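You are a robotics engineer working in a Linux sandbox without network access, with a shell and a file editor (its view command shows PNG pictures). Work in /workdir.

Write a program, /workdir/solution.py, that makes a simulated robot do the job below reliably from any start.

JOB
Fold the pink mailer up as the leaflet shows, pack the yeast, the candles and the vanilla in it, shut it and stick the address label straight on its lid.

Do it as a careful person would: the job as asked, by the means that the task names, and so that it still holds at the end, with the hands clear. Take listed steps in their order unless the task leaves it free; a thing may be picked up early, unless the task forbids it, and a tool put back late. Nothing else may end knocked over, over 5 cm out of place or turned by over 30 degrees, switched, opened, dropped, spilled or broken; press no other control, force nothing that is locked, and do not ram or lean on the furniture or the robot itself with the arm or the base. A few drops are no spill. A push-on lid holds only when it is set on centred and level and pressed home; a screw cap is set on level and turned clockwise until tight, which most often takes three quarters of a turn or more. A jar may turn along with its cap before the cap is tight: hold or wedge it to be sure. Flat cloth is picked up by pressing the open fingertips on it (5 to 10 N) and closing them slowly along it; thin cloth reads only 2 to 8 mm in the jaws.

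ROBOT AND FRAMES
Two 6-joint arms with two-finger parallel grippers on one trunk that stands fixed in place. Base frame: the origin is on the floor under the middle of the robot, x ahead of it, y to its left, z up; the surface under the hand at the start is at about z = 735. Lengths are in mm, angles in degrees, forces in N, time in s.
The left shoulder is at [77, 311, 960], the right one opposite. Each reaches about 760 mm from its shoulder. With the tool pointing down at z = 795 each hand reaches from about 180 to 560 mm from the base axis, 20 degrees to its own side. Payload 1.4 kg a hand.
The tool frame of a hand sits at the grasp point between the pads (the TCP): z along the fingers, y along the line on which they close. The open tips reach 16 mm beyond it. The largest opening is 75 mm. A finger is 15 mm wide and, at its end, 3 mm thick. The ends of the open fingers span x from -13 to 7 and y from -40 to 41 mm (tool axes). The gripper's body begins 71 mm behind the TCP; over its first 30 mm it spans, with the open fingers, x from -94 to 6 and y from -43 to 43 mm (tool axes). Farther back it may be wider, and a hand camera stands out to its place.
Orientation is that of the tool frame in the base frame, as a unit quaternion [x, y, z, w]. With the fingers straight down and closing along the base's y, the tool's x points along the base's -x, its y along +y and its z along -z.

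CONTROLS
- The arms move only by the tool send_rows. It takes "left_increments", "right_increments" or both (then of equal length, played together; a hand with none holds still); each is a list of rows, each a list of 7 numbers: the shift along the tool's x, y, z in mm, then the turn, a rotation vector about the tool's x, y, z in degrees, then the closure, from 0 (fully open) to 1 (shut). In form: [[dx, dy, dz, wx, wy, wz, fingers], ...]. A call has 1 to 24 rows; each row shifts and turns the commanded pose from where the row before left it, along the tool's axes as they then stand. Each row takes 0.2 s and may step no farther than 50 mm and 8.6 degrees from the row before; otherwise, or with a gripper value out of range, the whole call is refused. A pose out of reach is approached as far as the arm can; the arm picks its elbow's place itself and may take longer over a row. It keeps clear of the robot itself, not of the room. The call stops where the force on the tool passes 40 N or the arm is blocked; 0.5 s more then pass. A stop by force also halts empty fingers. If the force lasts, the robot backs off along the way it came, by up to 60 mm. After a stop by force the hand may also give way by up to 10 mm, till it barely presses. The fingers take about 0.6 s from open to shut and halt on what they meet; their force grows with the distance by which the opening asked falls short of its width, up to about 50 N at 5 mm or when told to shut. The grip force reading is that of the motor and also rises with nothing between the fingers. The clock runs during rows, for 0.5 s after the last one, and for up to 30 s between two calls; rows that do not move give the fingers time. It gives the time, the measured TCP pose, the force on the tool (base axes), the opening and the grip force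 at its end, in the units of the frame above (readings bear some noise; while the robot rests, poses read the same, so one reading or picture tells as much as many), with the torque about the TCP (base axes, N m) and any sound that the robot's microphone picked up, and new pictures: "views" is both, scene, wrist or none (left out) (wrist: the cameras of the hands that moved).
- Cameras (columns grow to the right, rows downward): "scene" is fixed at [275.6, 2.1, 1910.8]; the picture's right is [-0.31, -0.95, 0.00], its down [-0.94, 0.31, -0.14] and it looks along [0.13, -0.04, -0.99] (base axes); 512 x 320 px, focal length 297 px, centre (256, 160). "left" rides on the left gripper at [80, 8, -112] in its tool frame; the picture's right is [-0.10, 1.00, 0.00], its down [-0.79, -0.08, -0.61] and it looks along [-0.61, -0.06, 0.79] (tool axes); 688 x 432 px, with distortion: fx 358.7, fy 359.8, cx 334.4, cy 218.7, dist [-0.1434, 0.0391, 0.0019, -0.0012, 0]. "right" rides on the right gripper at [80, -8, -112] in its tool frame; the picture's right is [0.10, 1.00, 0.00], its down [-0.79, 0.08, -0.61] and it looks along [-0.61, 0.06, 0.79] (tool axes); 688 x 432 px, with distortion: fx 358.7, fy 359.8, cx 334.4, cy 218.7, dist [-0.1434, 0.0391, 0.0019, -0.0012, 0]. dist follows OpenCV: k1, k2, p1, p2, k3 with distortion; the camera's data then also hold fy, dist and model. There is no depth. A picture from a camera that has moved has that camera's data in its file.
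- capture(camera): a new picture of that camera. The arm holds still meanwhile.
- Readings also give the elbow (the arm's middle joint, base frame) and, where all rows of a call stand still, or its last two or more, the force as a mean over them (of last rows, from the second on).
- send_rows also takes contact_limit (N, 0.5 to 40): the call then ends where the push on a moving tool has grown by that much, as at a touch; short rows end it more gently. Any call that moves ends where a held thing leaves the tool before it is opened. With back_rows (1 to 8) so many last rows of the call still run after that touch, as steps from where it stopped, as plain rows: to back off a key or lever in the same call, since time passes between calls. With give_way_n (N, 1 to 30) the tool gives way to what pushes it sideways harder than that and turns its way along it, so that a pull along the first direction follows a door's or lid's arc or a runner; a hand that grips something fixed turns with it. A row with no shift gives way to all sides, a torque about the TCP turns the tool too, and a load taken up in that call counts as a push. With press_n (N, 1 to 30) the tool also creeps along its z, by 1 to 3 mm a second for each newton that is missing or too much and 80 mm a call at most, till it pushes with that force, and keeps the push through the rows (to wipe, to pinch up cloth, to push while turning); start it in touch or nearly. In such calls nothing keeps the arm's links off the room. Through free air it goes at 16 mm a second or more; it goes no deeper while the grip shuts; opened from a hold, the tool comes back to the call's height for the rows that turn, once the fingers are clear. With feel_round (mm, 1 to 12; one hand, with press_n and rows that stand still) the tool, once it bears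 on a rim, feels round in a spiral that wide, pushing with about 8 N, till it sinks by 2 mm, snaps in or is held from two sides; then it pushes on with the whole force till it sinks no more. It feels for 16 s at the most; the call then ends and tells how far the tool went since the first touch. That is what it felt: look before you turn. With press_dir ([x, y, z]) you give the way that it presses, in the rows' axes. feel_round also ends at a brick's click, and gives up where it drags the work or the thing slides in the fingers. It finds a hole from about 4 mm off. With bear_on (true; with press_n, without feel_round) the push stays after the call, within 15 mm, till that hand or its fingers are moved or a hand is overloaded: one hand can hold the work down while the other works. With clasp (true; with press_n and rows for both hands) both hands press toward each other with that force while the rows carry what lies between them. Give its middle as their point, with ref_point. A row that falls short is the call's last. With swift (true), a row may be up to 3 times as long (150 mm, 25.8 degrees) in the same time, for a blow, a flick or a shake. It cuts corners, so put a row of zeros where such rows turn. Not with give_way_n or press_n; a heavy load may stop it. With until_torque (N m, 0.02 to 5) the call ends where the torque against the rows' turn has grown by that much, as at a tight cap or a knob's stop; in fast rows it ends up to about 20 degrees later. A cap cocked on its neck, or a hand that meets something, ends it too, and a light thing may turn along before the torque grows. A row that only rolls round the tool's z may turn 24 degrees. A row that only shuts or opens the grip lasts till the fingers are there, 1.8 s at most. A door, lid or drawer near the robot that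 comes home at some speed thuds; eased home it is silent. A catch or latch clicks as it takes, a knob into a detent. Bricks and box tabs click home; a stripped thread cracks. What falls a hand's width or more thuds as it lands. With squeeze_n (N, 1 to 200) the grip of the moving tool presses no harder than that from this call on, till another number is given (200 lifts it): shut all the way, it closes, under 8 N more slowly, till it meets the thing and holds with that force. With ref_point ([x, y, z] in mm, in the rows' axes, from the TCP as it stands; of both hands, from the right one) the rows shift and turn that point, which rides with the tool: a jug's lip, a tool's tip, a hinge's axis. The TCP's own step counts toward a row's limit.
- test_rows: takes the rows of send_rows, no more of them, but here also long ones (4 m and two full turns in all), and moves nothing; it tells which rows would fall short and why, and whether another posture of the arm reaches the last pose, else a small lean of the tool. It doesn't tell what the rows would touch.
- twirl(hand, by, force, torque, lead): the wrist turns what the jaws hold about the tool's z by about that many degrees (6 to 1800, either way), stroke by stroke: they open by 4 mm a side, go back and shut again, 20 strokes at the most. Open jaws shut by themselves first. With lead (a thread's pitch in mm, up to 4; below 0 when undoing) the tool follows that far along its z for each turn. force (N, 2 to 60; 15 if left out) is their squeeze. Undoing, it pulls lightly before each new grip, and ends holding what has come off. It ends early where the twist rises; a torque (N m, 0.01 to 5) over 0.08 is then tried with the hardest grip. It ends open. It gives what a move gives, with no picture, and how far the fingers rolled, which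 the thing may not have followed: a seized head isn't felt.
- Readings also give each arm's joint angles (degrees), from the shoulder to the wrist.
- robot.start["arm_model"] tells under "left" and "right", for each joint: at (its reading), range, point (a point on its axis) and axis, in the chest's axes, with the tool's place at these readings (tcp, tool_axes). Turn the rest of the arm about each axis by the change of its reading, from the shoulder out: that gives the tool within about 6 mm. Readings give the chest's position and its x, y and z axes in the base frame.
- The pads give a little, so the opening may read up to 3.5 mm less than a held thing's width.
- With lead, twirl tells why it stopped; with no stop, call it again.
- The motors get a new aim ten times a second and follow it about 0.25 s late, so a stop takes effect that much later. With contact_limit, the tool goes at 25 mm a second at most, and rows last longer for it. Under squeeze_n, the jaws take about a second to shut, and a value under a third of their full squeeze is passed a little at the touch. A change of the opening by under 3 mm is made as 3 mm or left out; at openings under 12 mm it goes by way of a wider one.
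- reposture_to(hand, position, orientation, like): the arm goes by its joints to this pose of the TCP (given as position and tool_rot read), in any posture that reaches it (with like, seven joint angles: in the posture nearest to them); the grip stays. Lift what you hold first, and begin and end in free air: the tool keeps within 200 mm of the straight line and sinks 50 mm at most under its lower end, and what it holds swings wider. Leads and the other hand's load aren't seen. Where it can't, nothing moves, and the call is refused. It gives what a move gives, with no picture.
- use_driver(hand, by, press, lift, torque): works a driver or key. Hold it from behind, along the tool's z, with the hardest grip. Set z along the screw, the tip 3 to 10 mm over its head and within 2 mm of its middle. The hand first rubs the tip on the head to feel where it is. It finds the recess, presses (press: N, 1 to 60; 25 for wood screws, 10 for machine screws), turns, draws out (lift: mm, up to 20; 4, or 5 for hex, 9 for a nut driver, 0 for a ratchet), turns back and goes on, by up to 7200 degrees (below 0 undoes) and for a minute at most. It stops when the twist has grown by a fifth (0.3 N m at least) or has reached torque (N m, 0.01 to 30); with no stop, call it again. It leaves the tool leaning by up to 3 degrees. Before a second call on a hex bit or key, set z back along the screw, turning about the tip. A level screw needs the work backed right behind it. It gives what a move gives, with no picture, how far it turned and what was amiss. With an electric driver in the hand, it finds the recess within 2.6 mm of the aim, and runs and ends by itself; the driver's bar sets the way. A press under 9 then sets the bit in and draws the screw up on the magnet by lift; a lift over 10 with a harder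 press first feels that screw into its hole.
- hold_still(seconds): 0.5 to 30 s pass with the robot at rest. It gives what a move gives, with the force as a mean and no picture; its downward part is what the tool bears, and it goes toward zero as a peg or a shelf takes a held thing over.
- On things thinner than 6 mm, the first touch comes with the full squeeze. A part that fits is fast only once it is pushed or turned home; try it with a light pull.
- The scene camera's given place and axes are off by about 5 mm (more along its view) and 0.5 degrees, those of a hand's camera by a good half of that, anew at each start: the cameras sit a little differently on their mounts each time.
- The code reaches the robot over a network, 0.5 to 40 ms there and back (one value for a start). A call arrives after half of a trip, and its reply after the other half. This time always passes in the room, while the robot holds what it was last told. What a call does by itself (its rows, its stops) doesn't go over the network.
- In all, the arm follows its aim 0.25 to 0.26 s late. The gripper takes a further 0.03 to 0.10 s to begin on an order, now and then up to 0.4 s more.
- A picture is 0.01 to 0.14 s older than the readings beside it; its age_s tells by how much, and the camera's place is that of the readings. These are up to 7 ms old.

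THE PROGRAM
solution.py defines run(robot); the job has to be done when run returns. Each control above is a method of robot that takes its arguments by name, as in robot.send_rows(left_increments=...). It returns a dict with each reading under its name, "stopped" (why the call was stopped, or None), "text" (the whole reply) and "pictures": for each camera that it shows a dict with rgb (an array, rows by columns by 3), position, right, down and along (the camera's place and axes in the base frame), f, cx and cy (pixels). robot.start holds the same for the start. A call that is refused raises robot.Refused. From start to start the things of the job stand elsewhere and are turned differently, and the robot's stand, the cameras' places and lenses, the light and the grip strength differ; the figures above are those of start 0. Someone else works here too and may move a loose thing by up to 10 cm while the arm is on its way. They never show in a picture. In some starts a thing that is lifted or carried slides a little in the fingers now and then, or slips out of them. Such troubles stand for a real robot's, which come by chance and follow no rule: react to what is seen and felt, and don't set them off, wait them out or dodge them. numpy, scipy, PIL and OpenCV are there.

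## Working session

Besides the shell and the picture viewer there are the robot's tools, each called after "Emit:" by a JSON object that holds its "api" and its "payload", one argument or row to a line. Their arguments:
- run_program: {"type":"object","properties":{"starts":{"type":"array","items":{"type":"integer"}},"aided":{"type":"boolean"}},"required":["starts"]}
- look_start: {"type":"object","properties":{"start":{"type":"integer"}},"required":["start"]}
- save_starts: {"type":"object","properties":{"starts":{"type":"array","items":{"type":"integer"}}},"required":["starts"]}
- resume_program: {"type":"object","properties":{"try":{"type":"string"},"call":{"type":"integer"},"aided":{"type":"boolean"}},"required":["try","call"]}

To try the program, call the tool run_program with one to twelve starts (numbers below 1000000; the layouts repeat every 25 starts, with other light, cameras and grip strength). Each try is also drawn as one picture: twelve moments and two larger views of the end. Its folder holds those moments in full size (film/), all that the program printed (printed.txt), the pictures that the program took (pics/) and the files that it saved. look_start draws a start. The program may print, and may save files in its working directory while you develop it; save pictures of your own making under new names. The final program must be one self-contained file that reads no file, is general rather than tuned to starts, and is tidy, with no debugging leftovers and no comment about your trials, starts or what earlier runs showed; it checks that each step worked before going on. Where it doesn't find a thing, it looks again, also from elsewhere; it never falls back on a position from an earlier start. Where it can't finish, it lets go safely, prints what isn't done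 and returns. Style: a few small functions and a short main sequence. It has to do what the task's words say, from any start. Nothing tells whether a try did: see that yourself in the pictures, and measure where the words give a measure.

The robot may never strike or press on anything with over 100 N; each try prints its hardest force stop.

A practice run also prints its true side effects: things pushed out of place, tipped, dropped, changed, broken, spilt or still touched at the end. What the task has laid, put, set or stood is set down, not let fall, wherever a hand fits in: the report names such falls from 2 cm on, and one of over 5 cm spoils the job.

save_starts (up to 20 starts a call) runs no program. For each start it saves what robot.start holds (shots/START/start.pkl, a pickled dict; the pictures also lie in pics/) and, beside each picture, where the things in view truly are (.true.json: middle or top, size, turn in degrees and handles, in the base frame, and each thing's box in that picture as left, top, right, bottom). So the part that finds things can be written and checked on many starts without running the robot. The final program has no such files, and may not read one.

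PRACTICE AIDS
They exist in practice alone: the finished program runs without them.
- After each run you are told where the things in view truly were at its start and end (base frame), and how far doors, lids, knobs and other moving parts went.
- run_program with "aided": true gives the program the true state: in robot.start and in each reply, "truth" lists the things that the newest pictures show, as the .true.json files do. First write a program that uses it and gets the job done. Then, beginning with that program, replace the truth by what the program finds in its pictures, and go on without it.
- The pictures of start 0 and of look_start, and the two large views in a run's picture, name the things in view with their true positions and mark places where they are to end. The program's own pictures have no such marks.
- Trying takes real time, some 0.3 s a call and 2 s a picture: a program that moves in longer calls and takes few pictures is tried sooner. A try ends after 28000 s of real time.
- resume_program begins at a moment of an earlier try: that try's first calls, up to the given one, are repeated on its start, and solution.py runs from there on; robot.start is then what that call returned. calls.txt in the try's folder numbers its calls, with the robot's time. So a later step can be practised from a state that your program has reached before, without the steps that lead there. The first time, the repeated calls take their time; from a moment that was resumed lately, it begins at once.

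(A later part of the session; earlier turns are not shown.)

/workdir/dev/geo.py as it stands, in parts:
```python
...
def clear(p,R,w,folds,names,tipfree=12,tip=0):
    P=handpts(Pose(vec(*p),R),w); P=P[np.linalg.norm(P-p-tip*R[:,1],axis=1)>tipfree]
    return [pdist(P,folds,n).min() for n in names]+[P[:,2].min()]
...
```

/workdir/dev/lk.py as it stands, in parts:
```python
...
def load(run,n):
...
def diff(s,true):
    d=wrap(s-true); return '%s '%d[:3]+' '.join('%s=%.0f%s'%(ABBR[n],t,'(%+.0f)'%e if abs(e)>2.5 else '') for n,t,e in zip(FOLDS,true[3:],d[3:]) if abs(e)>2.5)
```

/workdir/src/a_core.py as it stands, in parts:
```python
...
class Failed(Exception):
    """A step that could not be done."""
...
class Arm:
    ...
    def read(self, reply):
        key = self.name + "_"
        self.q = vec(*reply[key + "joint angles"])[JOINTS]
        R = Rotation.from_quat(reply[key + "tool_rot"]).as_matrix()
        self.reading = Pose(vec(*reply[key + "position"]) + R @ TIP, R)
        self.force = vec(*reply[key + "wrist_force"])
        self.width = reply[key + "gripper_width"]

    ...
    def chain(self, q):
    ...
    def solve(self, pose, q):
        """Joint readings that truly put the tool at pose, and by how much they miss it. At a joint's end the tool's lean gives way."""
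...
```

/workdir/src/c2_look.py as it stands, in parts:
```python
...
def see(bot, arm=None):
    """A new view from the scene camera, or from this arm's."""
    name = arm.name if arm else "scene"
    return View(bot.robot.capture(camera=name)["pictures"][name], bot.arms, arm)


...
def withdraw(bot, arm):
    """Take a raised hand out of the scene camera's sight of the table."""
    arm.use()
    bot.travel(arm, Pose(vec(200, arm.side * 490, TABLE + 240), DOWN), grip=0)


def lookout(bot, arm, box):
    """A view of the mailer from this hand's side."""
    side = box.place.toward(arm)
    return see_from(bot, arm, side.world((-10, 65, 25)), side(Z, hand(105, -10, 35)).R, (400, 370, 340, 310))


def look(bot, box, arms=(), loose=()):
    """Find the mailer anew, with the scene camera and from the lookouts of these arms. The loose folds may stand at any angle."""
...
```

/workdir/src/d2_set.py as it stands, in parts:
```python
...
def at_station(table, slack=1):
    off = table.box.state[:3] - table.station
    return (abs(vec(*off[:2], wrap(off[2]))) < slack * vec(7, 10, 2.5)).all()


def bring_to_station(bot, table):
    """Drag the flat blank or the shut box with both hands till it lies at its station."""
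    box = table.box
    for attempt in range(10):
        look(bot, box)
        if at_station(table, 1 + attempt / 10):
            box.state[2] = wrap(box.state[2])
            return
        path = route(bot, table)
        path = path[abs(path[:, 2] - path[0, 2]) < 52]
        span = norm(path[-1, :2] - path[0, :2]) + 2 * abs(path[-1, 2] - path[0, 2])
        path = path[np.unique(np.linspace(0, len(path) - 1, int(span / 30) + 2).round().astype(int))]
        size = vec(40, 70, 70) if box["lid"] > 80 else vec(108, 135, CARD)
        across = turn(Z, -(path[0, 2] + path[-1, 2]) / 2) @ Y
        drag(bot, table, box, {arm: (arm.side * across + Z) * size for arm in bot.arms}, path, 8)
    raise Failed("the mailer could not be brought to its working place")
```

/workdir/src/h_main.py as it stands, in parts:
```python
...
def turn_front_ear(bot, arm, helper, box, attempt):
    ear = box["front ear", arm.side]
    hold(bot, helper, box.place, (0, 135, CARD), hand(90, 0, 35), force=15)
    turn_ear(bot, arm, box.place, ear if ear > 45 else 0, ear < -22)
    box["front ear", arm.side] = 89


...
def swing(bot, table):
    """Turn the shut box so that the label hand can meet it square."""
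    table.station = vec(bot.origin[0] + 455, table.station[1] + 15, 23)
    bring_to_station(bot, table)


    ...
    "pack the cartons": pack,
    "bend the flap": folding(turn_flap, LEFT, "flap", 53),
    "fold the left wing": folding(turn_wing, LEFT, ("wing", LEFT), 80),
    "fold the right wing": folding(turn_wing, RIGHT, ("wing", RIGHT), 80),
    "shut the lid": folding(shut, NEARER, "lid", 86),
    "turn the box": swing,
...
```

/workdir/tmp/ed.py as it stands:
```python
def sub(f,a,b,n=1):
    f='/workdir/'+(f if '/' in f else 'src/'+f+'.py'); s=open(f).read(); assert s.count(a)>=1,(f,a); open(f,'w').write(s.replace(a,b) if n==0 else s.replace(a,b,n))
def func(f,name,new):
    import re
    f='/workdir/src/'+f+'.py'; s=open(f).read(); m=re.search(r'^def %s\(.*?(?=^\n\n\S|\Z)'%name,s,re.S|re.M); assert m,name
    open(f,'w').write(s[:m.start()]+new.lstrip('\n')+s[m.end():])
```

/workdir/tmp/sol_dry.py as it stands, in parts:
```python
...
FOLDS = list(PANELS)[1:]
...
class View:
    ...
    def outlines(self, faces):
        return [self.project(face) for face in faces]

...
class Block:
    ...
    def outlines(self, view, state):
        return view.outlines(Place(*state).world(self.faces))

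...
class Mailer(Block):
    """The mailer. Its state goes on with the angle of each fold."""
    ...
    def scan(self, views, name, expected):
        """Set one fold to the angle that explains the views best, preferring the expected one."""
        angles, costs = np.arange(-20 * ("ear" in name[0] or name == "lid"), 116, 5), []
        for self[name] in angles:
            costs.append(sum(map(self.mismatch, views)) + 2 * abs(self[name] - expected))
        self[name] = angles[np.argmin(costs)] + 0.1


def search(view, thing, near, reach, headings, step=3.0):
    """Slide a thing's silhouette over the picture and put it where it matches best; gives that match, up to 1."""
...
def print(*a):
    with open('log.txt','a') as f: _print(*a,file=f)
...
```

```bash
cd /workdir && cut -c1-175 runs/085_start6/log.txt
```

```text
resume shut the lid 1287.6 1287.6
== shut the lid  resume call 825  t=1288
  #827 w 70 r tip 100,27,216 err 1,2,10 F 1,0,1 w 69.8 M415,-45 y0 t0 flap=66 lid=-15 wL=95 wR=93
  #828 w 60 r tip 58,27,187 err -4,2,-7 F 4,1,2 w 60.8 M415,-45 y0 t0 flap=90 lid=-5 wL=95 wR=93
  #829 w 53 r tip 42,28,177 err 0,3,-3 F 2,0,2 w 52.1 M415,-45 y0 t0 flap=100 wL=95 wR=93
  #830 w 44 r tip 37,28,172 err 6,3,3 F 2,1,2 w 44.0 M415,-45 y0 t0 flap=107 lid=2 wL=95 wR=93
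  #831 w 45 r tip 2,28,153 err -5,3,0 F 2,-1,2 w 44.0 M415,-45 y0 t0 flap=107 lid=24 wL=95 wR=93
  #832 w 45 r tip -11,28,138 err -5,3,0 F 0,1,4 w 44.0 M415,-45 y0 t0 flap=110 lid=37 wL=95 wR=93
  #833 w 46 r tip -19,28,119 err -4,3,-2 F 0,0,4 w 45.0 M415,-45 y0 t0 flap=115 lid=48 wL=95 wR=93
  #834 w 46 r tip -22,27,104 err -2,2,-2 F 1,-1,2 w 45.0 M420,-44 y0 t0 flap=114 lid=59 wL=95 wR=93
  #835 w 48 r tip -24,29,90 err -0,4,-3 F -1,0,3 w 48.0 M424,-45 y0 t0 flap=108 lid=69 wL=95 wR=93
  #836 w 62 r tip -31,29,93 err 10,4,3 F -0,-0,1 w 62.0 M421,-46 y0 t0 flap=105 lid=66 wL=95 wR=93
  #837 w 75 r tip -55,33,76 err -4,8,-5 F -1,-0,2 w 75.0 M412,-48 y-2 t0 flap=96 lid=83 wL=94 wR=93
  #838 w 75 r tip -55,33,70 err -2,8,-1 F -2,-1,5 w 75.0 M412,-48 y-2 t0 flap=92 lid=88 wL=94 wR=93
  #839 push 8 r tip -54,33,67 err -1,8,3 F -3,1,8 w 75.0 M412,-49 y-2 t0 flap=88 lid=91 wL=94 wR=93
  #840 push 16 r tip -53,33,67 err -0,8,3 F -5,1,16 w 74.7 M412,-48 y-2 t0 flap=88 lid=92 wL=94 wR=93
  #842 left r tip -54,30,168 err -1,5,-2 F 0,1,-2 w 75.0 M412,-48 y-2 t0 flap=88 lid=92 wR=93
#849 look29 [413.4 -50.6  -2.4] off [ 1.2 -1.7 -0.1] F=89(+3) B=91 lid=92(+4) flap=88 eLF=90(-6) eLB=90(-3) wL=94 Lo=90(+3) Lt=89 Li=90 eRF=90 eRB=90 wR=93 Ro=90 Rt=92 Ri=88 
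== turn the box  resume call 850  t=1323
#850 look30 [421.2 -50.8  -2.8] off [ 9.  -1.9 -0.5] F=89 B=91(+7) lid=92 flap=88 eLF=90 eLB=90 wL=94 Lo=90 Lt=89 Li=90 eRF=90 eRB=90 wR=93 Ro=90 Rt=92 Ri=88 
  #857 slide r tip 408,-121,73 err -18,-7,3 F -6,-2,16 w 0.0 M412,-49 y-2 t0 flap=88 lid=92 wL=94 wR=93
  #858 slide r tip 472,-97,73 err 26,9,0 F -7,-2,8 w 0.0 M452,-31 y18 t0 flap=88 lid=92 wL=93 wR=93
  #859 slide r tip 467,-99,75 err 1,-1,1 F 5,1,8 w 0.0 M449,-32 y17 t0 flap=88 lid=91 wL=93 wR=93
  #860 slide r tip 475,-94,73 err -10,-5,-1 F -4,-1,10 w 0.0 M456,-28 y19 t0 flap=88 lid=92 wL=93 wR=93
  #861 slide r tip 477,-93,73 err -8,-4,-0 F -8,-4,12 w 0.0 M457,-27 y19 t0 flap=88 lid=92 wL=93 wR=93
  #862 slide r tip 478,-92,73 err -7,-3,-0 F -8,-4,14 w 0.0 M457,-27 y19 t0 flap=88 lid=92 wL=93 wR=93
  #863 slide r tip 507,-79,73 err 22,10,0 F -5,-2,8 w 0.0 M476,-18 y29 t0 flap=88 lid=92 wL=93 wR=93
  #864 slide r tip 508,-82,74 err 23,7,2 F 3,2,6 w 0.0 M476,-18 y29 t0 flap=88 lid=92 wL=93 wR=93
#870 look31 [475.  -17.6  29.4] off [-0.6  0.8 -0.1] F=89 B=91 lid=91 flap=88 eLF=90 eLB=90 wL=93 Lo=90 Lt=89 Li=90 eRF=90 eRB=90 wR=93 Ro=90 Rt=92 Ri=88 
  #877 slide r tip 471,-88,73 err 6,1,3 F 4,2,9 w 0.0 M462,-24 y28 t0 flap=88 lid=91 wL=93 wR=93
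  #878 slide r tip 470,-88,74 err 5,1,0 F 6,2,8 w 0.0 M462,-24 y28 t0 flap=88 lid=91 wL=93 wR=93
  #879 slide r tip 468,-88,74 err 4,0,0 F 6,1,8 w 0.0 M462,-24 y28 t0 flap=88 lid=91 wL=93 wR=93
  #880 slide r tip 461,-90,73 err -4,-2,-0 F 3,1,8 w 0.0 M460,-25 y27 t0 flap=88 lid=91 wL=93 wR=93
  #881 slide r tip 460,-90,73 err -4,-2,-0 F 2,0,9 w 0.0 M460,-25 y27 t0 flap=88 lid=91 wL=93 wR=93
#887 look32 [459.5 -23.9  26.5] off [-0.1  1.5 -0.3] F=89 B=91 lid=91 flap=88 eLF=90 eLB=90 wL=93 Lo=90 Lt=89 Li=90 eRF=90 eRB=90 wR=93 Ro=90 Rt=92 Ri=88 
  #894 slide r tip 468,-89,73 err 3,-1,3 F 4,-1,11 w 0.0 M460,-25 y27 t0 flap=88 lid=91 wL=93 wR=93
  #895 slide r tip 468,-90,73 err 3,-1,-0 F 5,-1,11 w 0.0 M460,-25 y27 t0 flap=88 lid=91 wL=93 wR=93
  #896 slide r tip 468,-89,74 err 3,-1,1 F 5,-2,9 w 0.0 M460,-25 y27 t0 flap=88 lid=91 wL=93 wR=93
  #897 slide r tip 468,-89,74 err 3,-1,0 F 5,-2,9 w 0.0 M460,-25 y27 t0 flap=88 lid=91 wL=93 wR=93
#903 look33 [459.4 -23.9  26.5] off [ 0.3  1.4 -0.1] F=89 B=91 lid=91 flap=88 eLF=90 eLB=90 wL=93 Lo=90 Lt=89 Li=90 eRF=90 eRB=90 wR=93 Ro=90 Rt=92 Ri=88 
  #910 slide r tip 468,-88,73 err 2,0,3 F 3,-1,11 w 0.0 M459,-25 y27 t0 flap=88 lid=91 wL=93 wR=93
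  #911 slide r tip 468,-88,74 err 2,0,0 F 2,-0,10 w 0.0 M459,-25 y27 t0 flap=88 lid=91 wL=93 wR=93
  #912 slide r tip 467,-88,74 err 1,0,-0 F 5,1,9 w 0.0 M459,-25 y27 t0 flap=88 lid=91 wL=93 wR=93
  #913 slide r tip 468,-88,74 err 2,0,0 F 4,1,9 w 0.0 M459,-25 y27 t0 flap=88 lid=91 wL=93 wR=93
#919 look34 [459.4 -23.8  26.5] off [ 0.3  1.5 -0.1] F=89 B=91 lid=91 flap=88 eLF=90 eLB=90 wL=93 Lo=90 Lt=89 Li=90 eRF=90 eRB=90 wR=93 Ro=90 Rt=92 Ri=88 
  #926 slide r tip 468,-89,73 err 2,1,3 F 4,-2,11 w 0.0 M459,-25 y27 t0 flap=88 lid=91 wL=93 wR=93
  #927 slide r tip 468,-90,73 err 2,-1,-0 F 2,0,10 w 0.0 M459,-25 y27 t0 flap=88 lid=91 wL=93 wR=93
  #928 slide r tip 468,-89,73 err 2,0,0 F 3,-0,9 w 0.0 M459,-25 y27 t0 flap=88 lid=91 wL=93 wR=93
  #929 slide r tip 468,-89,73 err 2,0,-0 F 6,-0,9 w 0.0 M459,-25 y27 t0 flap=88 lid=91 wL=93 wR=93
#935 look35 [459.2 -24.   26.4] off [ 0.1  1.3 -0.2] F=89 B=91 lid=91 flap=88 eLF=90 eLB=90 wL=93 Lo=90 Lt=89 Li=90 eRF=90 eRB=90 wR=93 Ro=90 Rt=92 Ri=88 
== stick on the label  resume call 936  t=1467
label True
  #938 label address label est [ 538.1 -500.2   -4.8] off [-0.6  0.1] 0.1 z 810.0 tilt 0 w 74.7 inbox [-141.8 -460.2] -32
skew [0. 0. 0.]
  #942 at tip [-27.7  -0.2  75.7] F [ 1.2 -0.1 -0.3] w 29.8 [ 0.6 -0.  75. ] yaw -0.1 tilt 0 [809.0, 811.0]
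  #943 shut tip [-25.8   3.   86.7] F [0.4 0.4 0.1] w 0.3 [ 4.6  0.3 85. ] yaw -0.1 tilt 1 [810.0, 830.0]
  #944 peel tip [-14.    3.8 107.4] F [ 0.9 -0.9 -1.7] w 0.3 [12.8 -2.  95. ] yaw -1.1 tilt 26 [810.0, 850.0]
  #945 peeled tip [  5.5   4.3 147.4] F [ 0.6  0.1 -2.2] w 0.3 [ 23.8  -1.1 124. ] yaw -1.1 tilt 50 [827.0, 891.0]
still there False
  #950 over tip [  0.3  -1.  139.7] F [ 0.7 -0.4  1.6] w 0.3 [ 20.1  -4.6 118. ] yaw -1.6 tilt 51 [819.0, 886.0]
  #952 laid tip [-22.8   0.7  87.1] F [-0.3 -0.6  1.1] w 0.3 [ 8.5 -3.3 84. ] yaw -1.6 tilt 10 [806.0, 833.0]
  #957 pinned tip [28.7  0.7 73.5] F [ 0.7 -0.2  9.5] w 0.0 [ 8.5 -3.3 84. ] yaw -1.6 tilt 12 [805.0, 833.0]
  #960 off tip [-75.6   0.3 167.8] F [ 0.1  0.1 -2.3] w 20.1 [ 4.  -3.3 74. ] yaw -1.6 tilt 8 [805.0, 812.0]
  #972 dabbed tip [-43.7   2.1 161.1] F [-0.6 -0.5 -1.2] w 0.0 [ 1.8 -5.5 70. ] yaw -2.6 tilt 2 [803.0, 807.0]
#979 look36 [458.8 -28.5  26. ] off [ 0.7 -1.2 -0. ] F=89 B=91 lid=91 flap=88 eLF=90 eLB=90 wL=93 Lo=90 Lt=89 Li=90 eRF=90 eRB=90 wR=93 Ro=90 Rt=91 Ri=88 
END t=1543 M458,-27 y26 t0 flap=88 lid=91 wL=93 wR=93
```

View /workdir/runs/085_start6/film.png

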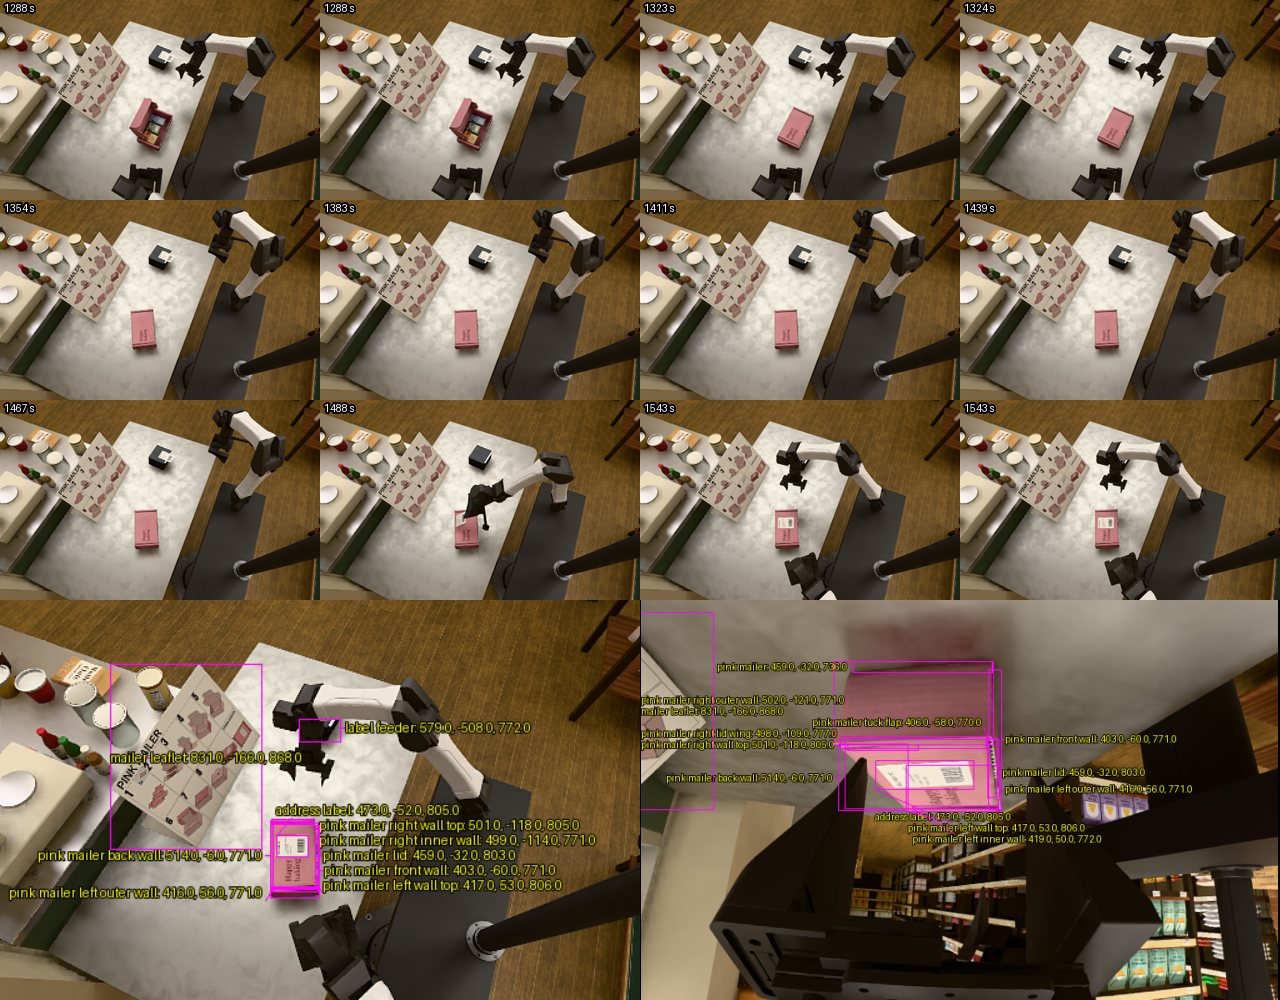

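```bash
cd /workdir
python3 - <<'E'
exec(open('tmp/ed.py').read())
sub('d2_set','def bring_to_station(bot, table):','def bring_to_station(bot, table, slack=1):')
sub('d2_set','at_station(table, 1 + attempt / 10)','at_station(table, slack + attempt / 10)')
sub('h_main','''table.station[1] + 15, 23)
    bring_to_station(bot, table)''','''table.station[1] + 15, 24)
    bring_to_station(bot, table, 2.5)''')
E
cat dev/lk.py dev/off.py tmp/lk1.py; cat > dev/ve.py <<'E'
"""vision errors per step from logs: python3 dev/ve.py 080 081"""
import sys,glob,re,numpy as np,collections
np.set_printoptions(precision=1,suppress=True,linewidth=220)
S=collections.defaultdict(list)
for b in sys.argv[1:]:
  for r in glob.glob('/workdir/runs/%s_*'%b):
    for sec in open(r+'/log.txt').read().split('== ')[1:]:
        name=sec.split('  resume')[0]
        for m in re.finditer(r'look\d+ \[.*?\] off \[(.*?)\](.*)',sec):
            S[name].append((np.array(m[1].split(),float),{k:(int(t),int(e or 0)) for k,t,e in re.findall(r'(\w+)=(-?\d+)(?:\(([-+]\d+)\))?',m[2])}))
for n,L in S.items():
    O=np.array([l[0] for l in L]); keys=dict.fromkeys(k for l in L for k in l[1]); o=[]
    for k in keys:
        e=[l[1].get(k,(0,0))[1] for l in L]; t=[l[1].get(k,(0,0))[0] for l in L]
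        if max(map(abs,e))>4: o.append('%s %d..%d(%+d..%+d)'%(k,min(t),max(t),min(e),max(e)))
    print(n,len(L),O.min(0),O.max(0),*o)
E
python3 dev/ve.py 080 081
```

```text
exec(open('/workdir/dev/off.py').read())
ABBR=dict(zip(FOLDS,'F B lid flap eLF eLB wL Lo Lt Li eRF eRB wR Ro Rt Ri'.split()))
def load(run,n):
    import glob
    d=glob.glob('/workdir/runs/%s'%run)[0]; st=pickle.load(open(d+'/start.pkl','rb'))
    seen,before,true,step=pickle.load(open(d+'/look%02d.pkl'%n,'rb'))[:4]; views=[]
    for p,states,name in seen:
        arms=[Arm(k,st) for k in('left','right')]
        for a,s in zip(arms,states): a.__dict__.update({k:Pose(*v) if isinstance(v,tuple) else v for k,v in s.items()})
        p=dict(p); p['rgb']=cv2.imdecode(p['rgb'],1); v=View(p,arms,dict(left=arms[0],right=arms[1]).get(name))
        v.rgb=cv2.undistort(p['rgb'],v.lens,vec(*p.get('dist',[0]*5))); v.name=name; views.append(v)
    return views,before,true,step
def draw(views,*states,name='tmp/a.png',mask=False):
    I=[]; box=Mailer()
    for v in views:
        im=v.rgb[...,::-1].copy() if not mask else cv2.cvtColor(np.uint8(v.evidence('pink')*127+128),cv2.COLOR_GRAY2BGR); k=688/im.shape[1]; im=cv2.resize(im,(688,432))
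        for s,c in zip(states,[(0,200,0),(255,0,0),(0,0,255)]):
            for o in box.outlines(v,s): cv2.polylines(im,[np.int32(np.clip((o+.5)*k-.5,-3e3,3e3)*16)],True,c,1,cv2.LINE_AA,4)
        I.append(im)
    if len(I)%2: I.append(I[0]*0)
    cv2.imwrite('/workdir/'+name,np.vstack([np.hstack(I[i:i+2]) for i in range(0,len(I),2)]))
def diff(s,true):
    d=wrap(s-true); return '%s '%d[:3]+' '.join('%s=%.0f%s'%(ABBR[n],t,'(%+.0f)'%e if abs(e)>2.5 else '') for n,t,e in zip(FOLDS,true[3:],d[3:]) if abs(e)>2.5)
import sys,pickle,time,json
for f in 'a_core b_blank c_see c2_look'.split(): exec(compile(open(f'/workdir/src/{f}.py').read(),f,'exec'))
np.set_printoptions(precision=1,suppress=True,linewidth=200)
def truth(i):
    T={}
    for c in ['scene','right','left']:
        for t in json.load(open(f'/workdir/shots/{i}/pics/000_{c}.true.json'))['things']: T[t['name']]=t
    return T
def wrap(a,m=360): return (a+m/2)%m-m/2
exec(open('/workdir/dev/lk.py').read())
import builtins
for run,n,loose in (('078_start1',13,['front']),('078_start1',17,[('front ear',1)]),('078_start8',12,['back']),('078_start16',12,['back']),('078_start1',11,['back']),('078_start20',8,[('inner',1)]),('078_start5',18,[])):
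    V,b,t,s=load(run,n); box=Mailer(); box.state=b.copy(); it=iter(V)
    lookout=lambda *a:next(it); see=lambda *a:V[-1]; t0=time.time()
    try: look(None,box,V[:-1],loose)
    except Failed as e: print(e)
    print(run,n,diff(box.state,t),'%.1fs'%(time.time()-t0))
find the things 36 [-8.3 -3.9 -0.7] [13.8 20.1  0.7]
lay the blank straight 58 [-3.2 -0.7 -0.7] [1.8 1.3 0.7]
crease the left wall 12 [-1.2 -0.9 -0.1] [0.5 1.3 1.2] Li 18..22(-5..+0)
crease the right wall 12 [-1.4 -1.5 -0.3] [0.2 0.9 0.8] Ri 20..22(-5..+0)
lift the lid 16 [-1.  -1.3 -0.6] [1.4 1.1 0.6] B 0..44(-20..+0) Ri 20..22(+0..+5)
push the blank on 23 [-1.5 -0.8 -0.5] [0.8 1.  0.8]
crease the front wall 11 [-0.2 -2.3 -0.6] [1.9 1.3 0.9]
raise the front wall 11 [-0.6 -0.8 -0.6] [2.  1.6 0.3] F 86..92(+0..+25) eLF -34..-11(+0..+33) eRF -34..-11(+0..+32)
raise the back wall 11 [-0.3 -1.4 -0.7] [2.1 1.6 0.4] B 76..112(-37..+0) flap 0..1(-6..+0)
turn in the left back ear 11 [-0.8 -2.2 -0.6] [1.7 0.8 0.5] flap 0..1(-5..+0)
turn in the right back ear 11 [-0.7 -2.3 -0.5] [1.7 0.4 0.4] flap 0..1(-5..+0)
turn in the left front ear 14 [-0.7 -2.5 -0.6] [1.5 0.2 0.9] eLF -32..90(-26..+0) flap 0..1(-6..+0)
turn in the right front ear 10 [-0.1 -1.4 -0.6] [2.3 0.3 0.5] F 86..88(+0..+6) eRF 89..90(-9..+0)
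lock the left wall 41 [-2.  -2.3 -0.8] [2.9 1.1 0.7] F 70..88(-5..+5) eLF 72..90(-19..+13) eLB 72..90(-3..+9) Lo 11..90(-16..+60) Lt 28..91(-69..+0) Li 9..88(+0..+71) eRB 82..91(-3..+6)
lock the right wall 1 [ 1.4 -1.1  0.2] [ 1.4 -1.1  0.2]
pack the cartons 1 [ 1.7 -0.7  0.4] [ 1.7 -0.7  0.4]
bend the flap 1 [ 1.6 -1.6  0.3] [ 1.6 -1.6  0.3] flap 67..67(-7..-7)
fold the left wing 1 [ 2.1 -1.6  0.2] [ 2.1 -1.6  0.2] flap 66..66(-5..-5) eLB 90..90(-6..-6)
fold the right wing 1 [ 2.9 -1.2  0.2] [ 2.9 -1.2  0.2]
shut the lid 4 [ -3.1 -26.   -1. ] [49.4  2.   0.5] B 90..91(-3..+5) lid -10..78(-3..+29) flap 67..100(-7..+12) Ro 90..90(+0..+12)
```

```bash
cd /workdir && cat > dev/chain.py <<'E'
"""re-run looks offline, chaining own estimates: python3 dev/chain.py FROMSTEP RUN..."""
exec(open('/workdir/dev/lk.py').read())
import glob,os
_refine=refine; SH=[]
def refine(*a,**k):
    s=_refine(*a,**k); SH.append(s); return s
for run in sys.argv[2:]:
    box=Mailer(); prev=None; on=False
    for f in sorted(glob.glob('/workdir/runs/%s/look*.pkl'%run)):
        n=int(f[-6:-4]); d=pickle.load(open(f,'rb')); loose=list(d[4]); on|=d[3].startswith(sys.argv[1])
        if not on or d[3].startswith('lock') and run.startswith('080') and prev is not None and prev[3+FOLDS.index(('outer',1))]>5: continue
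        if d[3]=='raise the front wall' and loose: loose=['front',('front ear',1),('front ear',-1)]
        V,b,t,s=load(run,n)
        box.state=b.copy() if prev is None else np.where(b==prev,box.state,b)
        if d[3]=='raise the front wall' and loose: box['front'],box['front ear',1],box['front ear',-1]=86,-11,-11
        if prev is None: box.state[3:]=np.where(abs(b[3:])<1.5,0,np.where(abs(b[3:]-90)<2.5,90,b[3:]))
        prev=t; it=iter(V); lookout=lambda *a:next(it); see=lambda *a:V[-1]; t0=time.time(); SH.clear(); e=''
        try: look(None,box,V[:-1],loose)
        except Failed as x: e=x
        print(run[-7:],n,s[-16:],len(V),' '.join('%.2f'%x for x in SH),diff(box.state,t),e,flush=True)
E
(python3 dev/chain.py "crease the l" 080_start8 080_start18 > tmp/c1.txt 2>&1 &); time python3 dev/chain.py "" 081_start6 083_start6; sleep 20; cat tmp/c1.txt
```

```text
_start6 23 ck the left wall 3 0.85 [ 1.4 -2.7 -0. ] B=87(+3) Ri=21(+3) 
_start6 24 k the right wall 3 0.87 [ 0.6 -1.2  0.2]  
_start6 25 pack the cartons 3 0.87 [ 0.7 -0.4  0.3]  
_start6 26 bend the flap 3 0.89 0.89 [ 1.4 -0.8  0.3] flap=67(-10) 
_start6 27 ld the left wing 3 0.88 0.87 [ 1.8 -0.8  0.1] flap=66(-11) wL=94(+3) 
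_start6 28 d the right wing 3 0.88 0.88 [ 2.5 -1.1  0.2] flap=66(-12) 
_start6 29 shut the lid 3 0.30 0.13 0.11 [ 82.4 -41.1 -28.6] lid=-10(+48) wR=88(+11) the mailer is not to be seen as it should be
_start6 30 shut the lid 3 0.12 0.93 [ 1.8 -1.5  0.1] flap=99(-7) wR=89(+11) 
_start6 31 shut the lid 3 0.00 0.79 [1.6 0.2 0.1] lid=77(+3) flap=100(-10) wR=89(+11) 
_start6 32 shut the lid 1 0.99 1.00 [-1.8  1.4  0.5] lid=77(+4) flap=100(-7) wR=89(+11) 
_start6 29 shut the lid 3 0.35 0.16 0.19 [ 50.6 -65.  -45.1] lid=-1(+39) flap=53(+13) the mailer is not to be seen as it should be
_start6 30 shut the lid 3 0.08 0.77 [ 1.7 -1.1 -0.4]  
_start6 31 shut the lid 3 0.57 0.83 [ 1.8 -1.  -0.4] wL=95(-3) wR=93(-6) 
_start6 32 shut the lid 3 0.85 0.87 [ 0.3  0.  -0.3] flap=76(-7) wR=80(+8) 
_start8 9 se the left wall 3 0.98 0.98 [-0.8 -0.9 -0.1]  
_start8 10 e the right wall 3 0.98 0.98 [-0.9 -0.7  0.7]  
_start8 11 lift the lid 3 0.93 0.92 [-0.8 -1.3 -0.1]  
_start8 12 ush the blank on 1 0.97 [-1.2  0.1  0. ] B=43(-4) 
_start8 13 ush the blank on 1 0.99 [0.2 0.6 0.4] B=41(-3) Ri=22(-3) 
_start8 14 e the front wall 3 0.98 0.98 [ 0.5 -1.5 -0. ]  
_start8 15 e the front wall 3 0.89 0.95 [ 0.2 -0.9  0.2]  
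_start8 16 se the back wall 3 0.93 0.93 [ 0.2 -0.8  0.4]  
_start8 17 he left back ear 3 0.95 0.95 [-0.3 -1.   0.4]  
_start8 18 e right back ear 3 0.95 0.95 [-0.3 -0.8  0.4]  
_start8 19 e left front ear 3 0.85 0.92 [-0.6 -0.5  0.3] eLB=89(-3) 
_start8 20 e left front ear 3 0.91 0.91 [ 0.4 -1.3  0.3]  
_start8 21 e left front ear 3 0.93 0.93 [-0.2 -1.  -0.1]  
_start8 22 e left front ear 3 0.93 0.93 [-0.2 -0.5 -0.2]  
start18 8 se the left wall 3 0.98 0.98 [-0.5  0.1  0.2]  
start18 9 e the right wall 3 0.99 0.99 [-0.3  0.3  0.4]  
start18 10 lift the lid 3 0.96 0.96 [-0.3 -0.5  0.1]  
start18 11 ush the blank on 1 0.99 [-0.5 -0.1 -0. ]  
start18 12 ush the blank on 1 1.00 [-0.1 -0.8 -0.5]  
start18 13 e the front wall 3 0.96 0.96 [-0.2  0.1 -0.2]  
start18 14 e the front wall 3 0.87 0.87 [-0.6 -1.2 -0.5] eLF=-16(+38) 
start18 15 se the back wall 3 0.87 0.86 [-0.4 -1.5  0.3] eLF=-16(+39) 
start18 16 he left back ear 3 0.90 0.91 [-0.7 -1.4  0.3] eLF=-16(+39) 
start18 17 e right back ear 3 0.91 0.91 [-0.7 -1.5  0.2] eLF=-16(+39) 
start18 18 e left front ear 3 0.96 0.96 [-0.8 -1.  -0.2] eLF=89(-9) 
start18 19  right front ear 3 0.96 0.95 [ 0.1 -1.3  0.1] F=86(+4) eLF=89(-9) eRF=90(-5) 
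start18 20 ck the left wall 3 0.82 0.85 [-0.1 -1.4 -0.6] F=86(+3) eLF=88(-9) Lt=35(-31) Li=77(+34) eRF=90(-4) 
real	0m10.827s
user	0m10.419s
sys	0m0.206s
```

```bash
cd /workdir && cat > tmp/v.py <<'E'
exec(open('/workdir/dev/lk.py').read())
V,b,t,s=load(sys.argv[1],int(sys.argv[2])); box=Mailer(); I=[]
for v in V:
    O=box.outlines(v,t); P=np.vstack(O); c=(P.min(0)+P.max(0))/2; r=(P.max(0)-P.min(0)).max()/2+8; k=300/r
    M=np.array([[k,0,300-k*c[0]],[0,k,300-k*c[1]]]); im=cv2.warpAffine(v.rgb[...,::-1],M,(600,600),flags=cv2.INTER_CUBIC)
    for o in O: cv2.polylines(im,[np.int32((o*k+M[:,2])*16)],True,(0,200,0),1,cv2.LINE_AA,4)
    I.append(im)
cv2.imwrite('/workdir/tmp/a.png',np.hstack(I))
E
python3 tmp/v.py 081_start6 26
```

```text
(no output)
```

View /workdir/tmp/a.png

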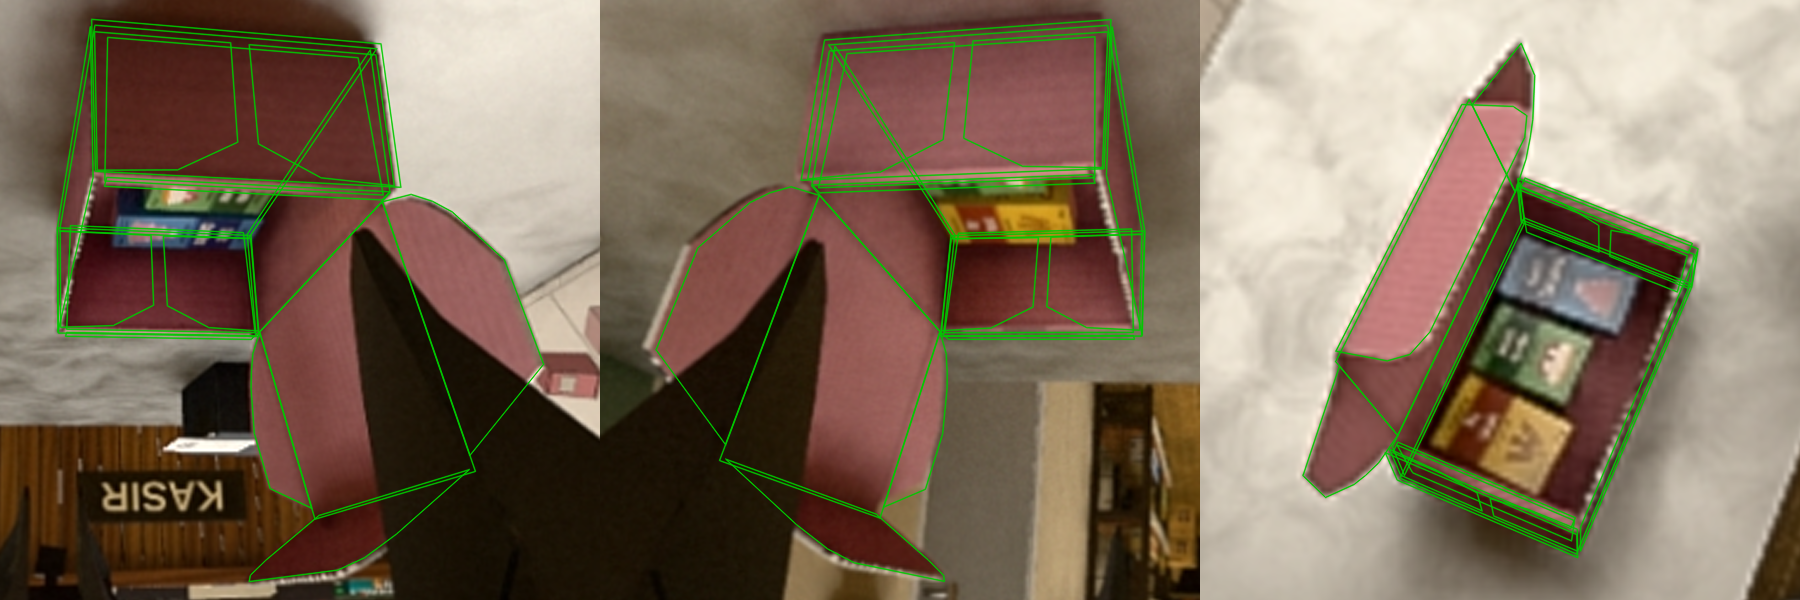

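```bash
cd /workdir && python3 - <<'E'
exec(open('tmp/ed.py').read())
func('c2_look','look','''
def locate(box, views, loose):
    """Fit the mailer to these views: first where it is expected, else wherever it has got to. Gives whether it was found."""
    spread = [10, 10, 5] + [6 if name in loose else len(views) * (box[name] not in (0, 90)) for name in FOLDS]
    expected, best = box.state.copy(), (0.5, None)
    for bent in (None, 1, 0.5, 0)[:4 if loose else 2]:
        box.state = expected.copy()
        if bent is not None:
            for name in loose[:1]:
                box[name] *= bent
            search(views[0], box, expected[:2], 130, expected[2] + np.arange(-48, 49, 4))
        for _ in range(2):
            for name in loose:
                box.scan(views, name, expected[3 + FOLDS.index(name)])
            share = refine(box, views, spread)
        if share > best[0] + 0.03:
            best = share, box.state
        if share > 0.75:
            break
    box.state = expected if best[1] is None else best[1]
    return best[1] is not None


def look(bot, box, arms=(), loose=()):
    """Find the mailer anew, with the scene camera and from the lookouts of these arms. The loose folds may stand at any angle."""
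    for watchers in (arms, () if arms else bot.arms):
        views = [lookout(bot, arm, box) if arm in watchers else withdraw(bot, arm) for arm in bot.arms]
        if locate(box, [see(bot), *filter(None, views)], loose):
            return
    raise Failed("the mailer is not to be seen as it should be")
''')
sub('h_main','"flap", 53)','"flap", 42)')
sub('h_main','"lid", 86)','"lid", 85, ["flap"])')
sub('h_main','ear if ear > 45 else 0, ear < -22)','ear if ear > 45 else 0, ear < (45 if attempt else -22))')
sub('dev/chain.py','try: look(None,box,V[:-1],loose)\n        except Failed as x: e=x',"e='' if locate(box,V[-1:]+V[:-1],loose+['flap']*(s=='shut the lid')) else 'LOST'")
E
(python3 dev/chain.py "crease the l" 080_start5 080_start9 080_start11 080_start15 080_start16 > tmp/c1.txt 2>&1 &); python3 dev/chain.py "" 081_start6 083_start6 085_start6; python3 dev/chain.py "crease the l" 080_start19 080_start22 080_start23 080_start6 > tmp/c2.txt; sleep 10; cat tmp/c1.txt tmp/c2.txt | grep -E "[-+]([5-9]|[0-9][0-9])\)|LOST| 0\.[0-7][0-9] \[" 
```

```text
_start6 23 ck the left wall 3 0.85 0.85 [ 1.5 -2.8 -0.1] B=87(+3) Ri=21(+3) 
_start6 24 k the right wall 3 0.87 0.87 [ 0.6 -1.2  0.2]  
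_start6 25 pack the cartons 3 0.87 0.87 [ 0.7 -0.4  0.3]  
_start6 26 bend the flap 3 0.89 0.89 [ 1.4 -0.8  0.3] flap=67(-10) 
_start6 27 ld the left wing 3 0.88 0.87 [ 1.8 -0.8  0.1] flap=66(-11) wL=94(+3) 
_start6 28 d the right wing 3 0.88 0.88 [ 2.5 -1.1  0.2] flap=66(-12) 
_start6 29 shut the lid 3 0.33 0.34 0.87 0.84 [ 1.7 -1.2  0.4] flap=67(+11) 
_start6 30 shut the lid 3 0.91 0.92 [ 1.6 -1.5  0.2] flap=99(+6) 
_start6 31 shut the lid 3 0.06 0.09 0.80 0.79 [ 0.2 -0.   0.4] lid=77(+3) flap=100(+5) 
_start6 32 shut the lid 1 0.99 1.00 [-1.9  1.4  0.4] lid=77(+3) flap=100(+5) 
_start6 29 shut the lid 3 0.40 0.75 [ 2.7 -1.2  0.1] lid=-1(+3) flap=53(+63) wR=93(-4) 
_start6 30 shut the lid 3 0.70 0.79 [ 1.9 -1.2 -0.3] flap=67(+51) wR=93(-11) 
_start6 31 shut the lid 3 0.59 0.85 [ 2.2 -1.1 -0.3] flap=67(+50) wR=93(-12) 
_start6 32 shut the lid 3 0.85 0.87 [ 0.2  0.1 -0.3] flap=76(-5) wR=80(+5) 
_start6 29 shut the lid 3 0.89 0.88 [ 0.5 -1.5 -0. ] lid=92(+14) 
_start6 30 turn the box 1 0.87 0.87 [ 1.1 -1.2  0.3] lid=92(+14) 
_start6 31 turn the box 1 1.00 1.00 [-0.8 -0.3  0. ] lid=91(+14) 
_start6 32 turn the box 1 1.00 1.00 [-0.6  0.3 -0.1] lid=91(+14) 
_start6 33 turn the box 1 1.00 1.00 [-0.3  0.2  0.1] lid=91(+14) 
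_start6 34 turn the box 1 1.00 1.00 [-0.2  0.3  0.1] lid=91(+14) 
_start6 35 turn the box 1 1.00 1.00 [-0.4  0.   0. ] lid=91(+14) 
_start6 36 ick on the label 3 0.88 0.88 [ 0.4 -1.3 -0. ] lid=91(+16) 
_start5 14 e the front wall 3 0.82 0.83 [ 0.8  0.5 -0.1] F=87(-13) eLF=-14(+41) eRF=-14(+35) 
_start5 15 se the back wall 3 0.77 0.77 [ 0.7 -0.4 -0.2] F=87(-9) eLF=-14(+42) eRF=-14(+35) 
_start5 16 he left back ear 3 0.79 0.79 [ 0.5 -1.6  0. ] F=87(-8) eLF=-14(+43) eRF=-14(+36) 
_start5 17 e right back ear 3 0.80 0.80 [ 0.8 -1.  -0.1] F=87(-8) eLF=-14(+43) eRF=-14(+36) 
_start5 18 e left front ear 3 0.85 0.85 [ 0.9 -1.1  0.3] F=87(-7) eLF=89(-8) eRF=-14(+36) 
_start5 19  right front ear 3 0.91 0.90 [ 0.4 -0.7 -0.2] eLF=89(-8) eRF=89(+6) 
_start5 20 ck the left wall 3 0.88 0.89 [1.7 0.1 0.2] F=82(+3) eLF=87(-5) Lt=37(-29) Li=76(+37) eRF=89(+6) Ri=21(+3) 
_start9 15 e the front wall 3 0.82 0.82 [ 0.4 -0.2 -0.1] F=86(-9) eLF=-11(+36) eRF=-11(+32) 
_start9 16 se the back wall 3 0.77 0.76 [0.1 0.4 0.1] F=86(-8) eLF=-11(+36) eRF=-11(+32) 
_start9 17 he left back ear 3 0.80 0.80 [ 0.  -0.6  0.2] F=86(-8) eLF=-11(+36) eRF=-11(+33) 
_start9 18 e right back ear 3 0.78 0.79 [ 0.1 -0.4  0.1] F=86(-8) eLF=-11(+37) eRF=-11(+32) 
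_start9 19 e left front ear 3 0.83 0.83 [ 0.4 -0.4  0.8] F=86(-7) eLF=90(-7) eRF=-11(+32) 
_start9 20  right front ear 3 0.92 0.95 [-0.3  0.5 -0. ] F=86(-5) eLF=90(-8) eRF=89(+11) 
_start9 21 ck the left wall 3 0.88 0.89 [ 1.  -1.1  0.6] eLF=88(-7) Lt=35(-30) Li=76(+32) eRF=89(+9) 
start11 15 e the front wall 3 0.84 0.85 [ 0.8 -0.3  0.1] eLF=-19(+44) 
start11 16 se the back wall 3 0.83 0.83 [ 0.9 -0.4  0.2] B=112(-35) eLF=-19(+44) 
start11 17 he left back ear 3 0.84 0.84 [ 0.8 -0.6  0.3] eLF=-19(+44) eLB=89(-4) 
start11 18 e right back ear 3 0.84 0.84 [ 0.8 -0.5  0.1] eLF=-19(+45) 
start11 19 e left front ear 3 0.89 0.89 [ 0.6 -0.2 -0.6] eLF=89(-14) 
start11 20  right front ear 3 0.88 0.89 [ 1.  -0.6 -0.1] F=87(+3) eLF=89(-14) eRF=89(-4) 
start11 21 ck the left wall 3 0.81 0.78 [ 0.9 -0.3  0.1] F=87(+4) eLF=88(-10) eLB=90(-3) Lt=35(-29) Li=78(+35) eRF=89(-4) 
start15 15 e the front wall 3 0.85 0.90 [1.1 0.4 0.3] eLF=-21(+46) 
start15 16 se the back wall 3 0.88 0.88 [1.2 0.2 0.4] eLF=-21(+47) 
start15 17 he left back ear 3 0.90 0.90 [ 0.8 -1.5  0.5] eLF=-21(+48) 
start15 18 e right back ear 3 0.89 0.89 [ 0.6 -1.3  0.3] eLF=-21(+48) eLB=89(+3) 
start15 19 e left front ear 3 0.94 0.95 [ 0.9 -1.1  0.4] eLF=90(-5) eLB=89(+3) 
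start15 20  right front ear 3 0.96 0.96 [ 1.  -0.4  0.5] eLF=90(-5) 
start15 21 ck the left wall 3 0.87 0.85 [ 1.4  0.2 -0.1] eLF=88(-4) eLB=89(+3) Lt=35(-29) Li=78(+33) eRB=84(+4) 
start16 9 se the left wall 3 0.96 0.96 [ 0.5 -0.   0.2] Li=22(-5) 
start16 15 e the front wall 3 0.87 0.91 [ 1.9 -0.1 -0.1] eLF=-16(+37) 
start16 16 se the back wall 3 0.88 0.88 [ 2.2  1.  -0.1] eLF=-16(+38) 
start16 17 he left back ear 3 0.88 0.88 [2.  0.3 0. ] eLF=-16(+38) eLB=89(-3) 
start16 18 e right back ear 3 0.90 0.90 [ 1.7  0.6 -0.1] eLF=-16(+38) 
start16 19 e left front ear 3 0.95 0.95 [ 1.3 -0.7 -0. ] eLF=89(-14) 
start16 20  right front ear 3 0.96 0.96 [ 2.3  0.3 -0.7] F=86(+4) eLF=89(-14) eRF=90(-9) 
start16 21 ck the left wall 3 0.84 0.96 [ 2.1 -0.5 -0.8] eLF=86(-16) Lt=37(-32) Li=77(+35) eRF=89(-11) 
start19 19 e left front ear 3 0.88 0.89 [ 1.5 -1.7 -0. ] eLF=89(-21) eRB=88(+3) 
start19 20  right front ear 3 0.90 0.90 [ 1.2 -0.7 -0.5] F=88(-3) eLF=89(-22) eRF=89(+20) eRB=88(+4) 
start19 21 ck the left wall 3 0.78 0.78 [ 2.4 -1.3 -1. ] eLF=88(-18) Lo=52(+55) Lt=35(-30) Li=77(+8) eRF=89(+21) eRB=87(+4) 
start22 15 e the front wall 3 0.80 0.83 [ 0.7  0.8 -0.6] eLF=-17(+42) 
start22 16 se the back wall 3 0.82 0.82 [ 1.5  0.9 -0.5] eLF=-17(+44) 
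start22 17 he left back ear 3 0.84 0.84 [ 1.3  0.2 -0.4] eLF=-17(+45) 
start22 18 e right back ear 3 0.86 0.86 [ 1.1  0.5 -0.5] eLF=-17(+45) eRB=91(+3) 
start22 21 ck the left wall 3 0.94 0.94 [ 1.6  0.9 -0.4] F=86(+5) eLF=88(-7) eLB=88(+3) Lt=34(-30) Li=80(+33) eRF=89(-4) eRB=89(+3) 
start23 15 e the front wall 3 0.83 0.82 [1.1 0.5 0. ] F=87(-3) eLF=-15(+39) eRF=-15(+31) 
start23 16 se the back wall 3 0.82 0.84 [ 1.  -0.1  0.3] eLF=-15(+39) eRF=-15(+31) 
start23 17 he left back ear 3 0.86 0.86 [0.2 0.2 0.4] eLF=-15(+39) eLB=90(-4) eRF=-15(+31) 
start23 18 e right back ear 3 0.86 0.86 [0.6 0.4 0.3] eLF=-15(+39) eLB=90(-3) eRF=-15(+31) 
start23 19 e left front ear 3 0.91 0.90 [ 0.3 -0.6  0.2] eLF=89(-4) eLB=90(-4) eRF=-15(+30) 
start23 20  right front ear 3 0.94 0.94 [ 0.4 -0.1  0.5] F=86(+4) eLF=89(-4) eLB=90(-4) eRF=90(-9) 
start23 21 ck the left wall 3 0.89 0.90 [ 1.2 -0.1  0.4] eLB=90(-4) Lo=52(-6) Lt=35(-29) Li=77(+33) eRF=89(-12) eRB=85(+4) 
_start6 17 e the front wall 3 0.86 0.86 [0.7 0.4 0.2] eLF=-15(+32) eRF=-15(+38) 
_start6 18 se the back wall 3 0.83 0.83 [ 1.5  0.7 -0.6] eLF=-14(+32) eRF=-14(+38) 
_start6 19 he left back ear 3 0.86 0.86 [ 0.3 -0.8 -0.5] eLF=-14(+31) eRF=-14(+39) 
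_start6 20 e right back ear 3 0.84 0.84 [ 0.2 -0.6 -0.6] eLF=-14(+31) eRF=-14(+39) 
_start6 21 e left front ear 3 0.90 0.90 [ 0.5 -0.4  0.3] F=87(+8) eLF=89(-4) eRF=-14(+39) 
_start6 22  right front ear 3 0.96 0.96 [ 0.6 -1.  -0.5] F=86(+8) eLF=89(-4) eRF=90(-10) 
_start6 23 ck the left wall 3 0.90 0.96 [0.7 0.5 0.2] F=82(+13) Lt=32(-26) Li=78(+31) eRF=89(-9) 
```

```bash
cd /workdir && python3 tmp/v.py 080_start5 14 && cp tmp/a.png tmp/b.png && python3 tmp/v.py 080_start19 20 && python3 -c "
import cv2,numpy as np
cv2.imwrite('tmp/a.png',np.vstack([cv2.imread('tmp/b.png')[80:520],cv2.imread('tmp/a.png')[60:540]]))"
```

```text
(no output)
```

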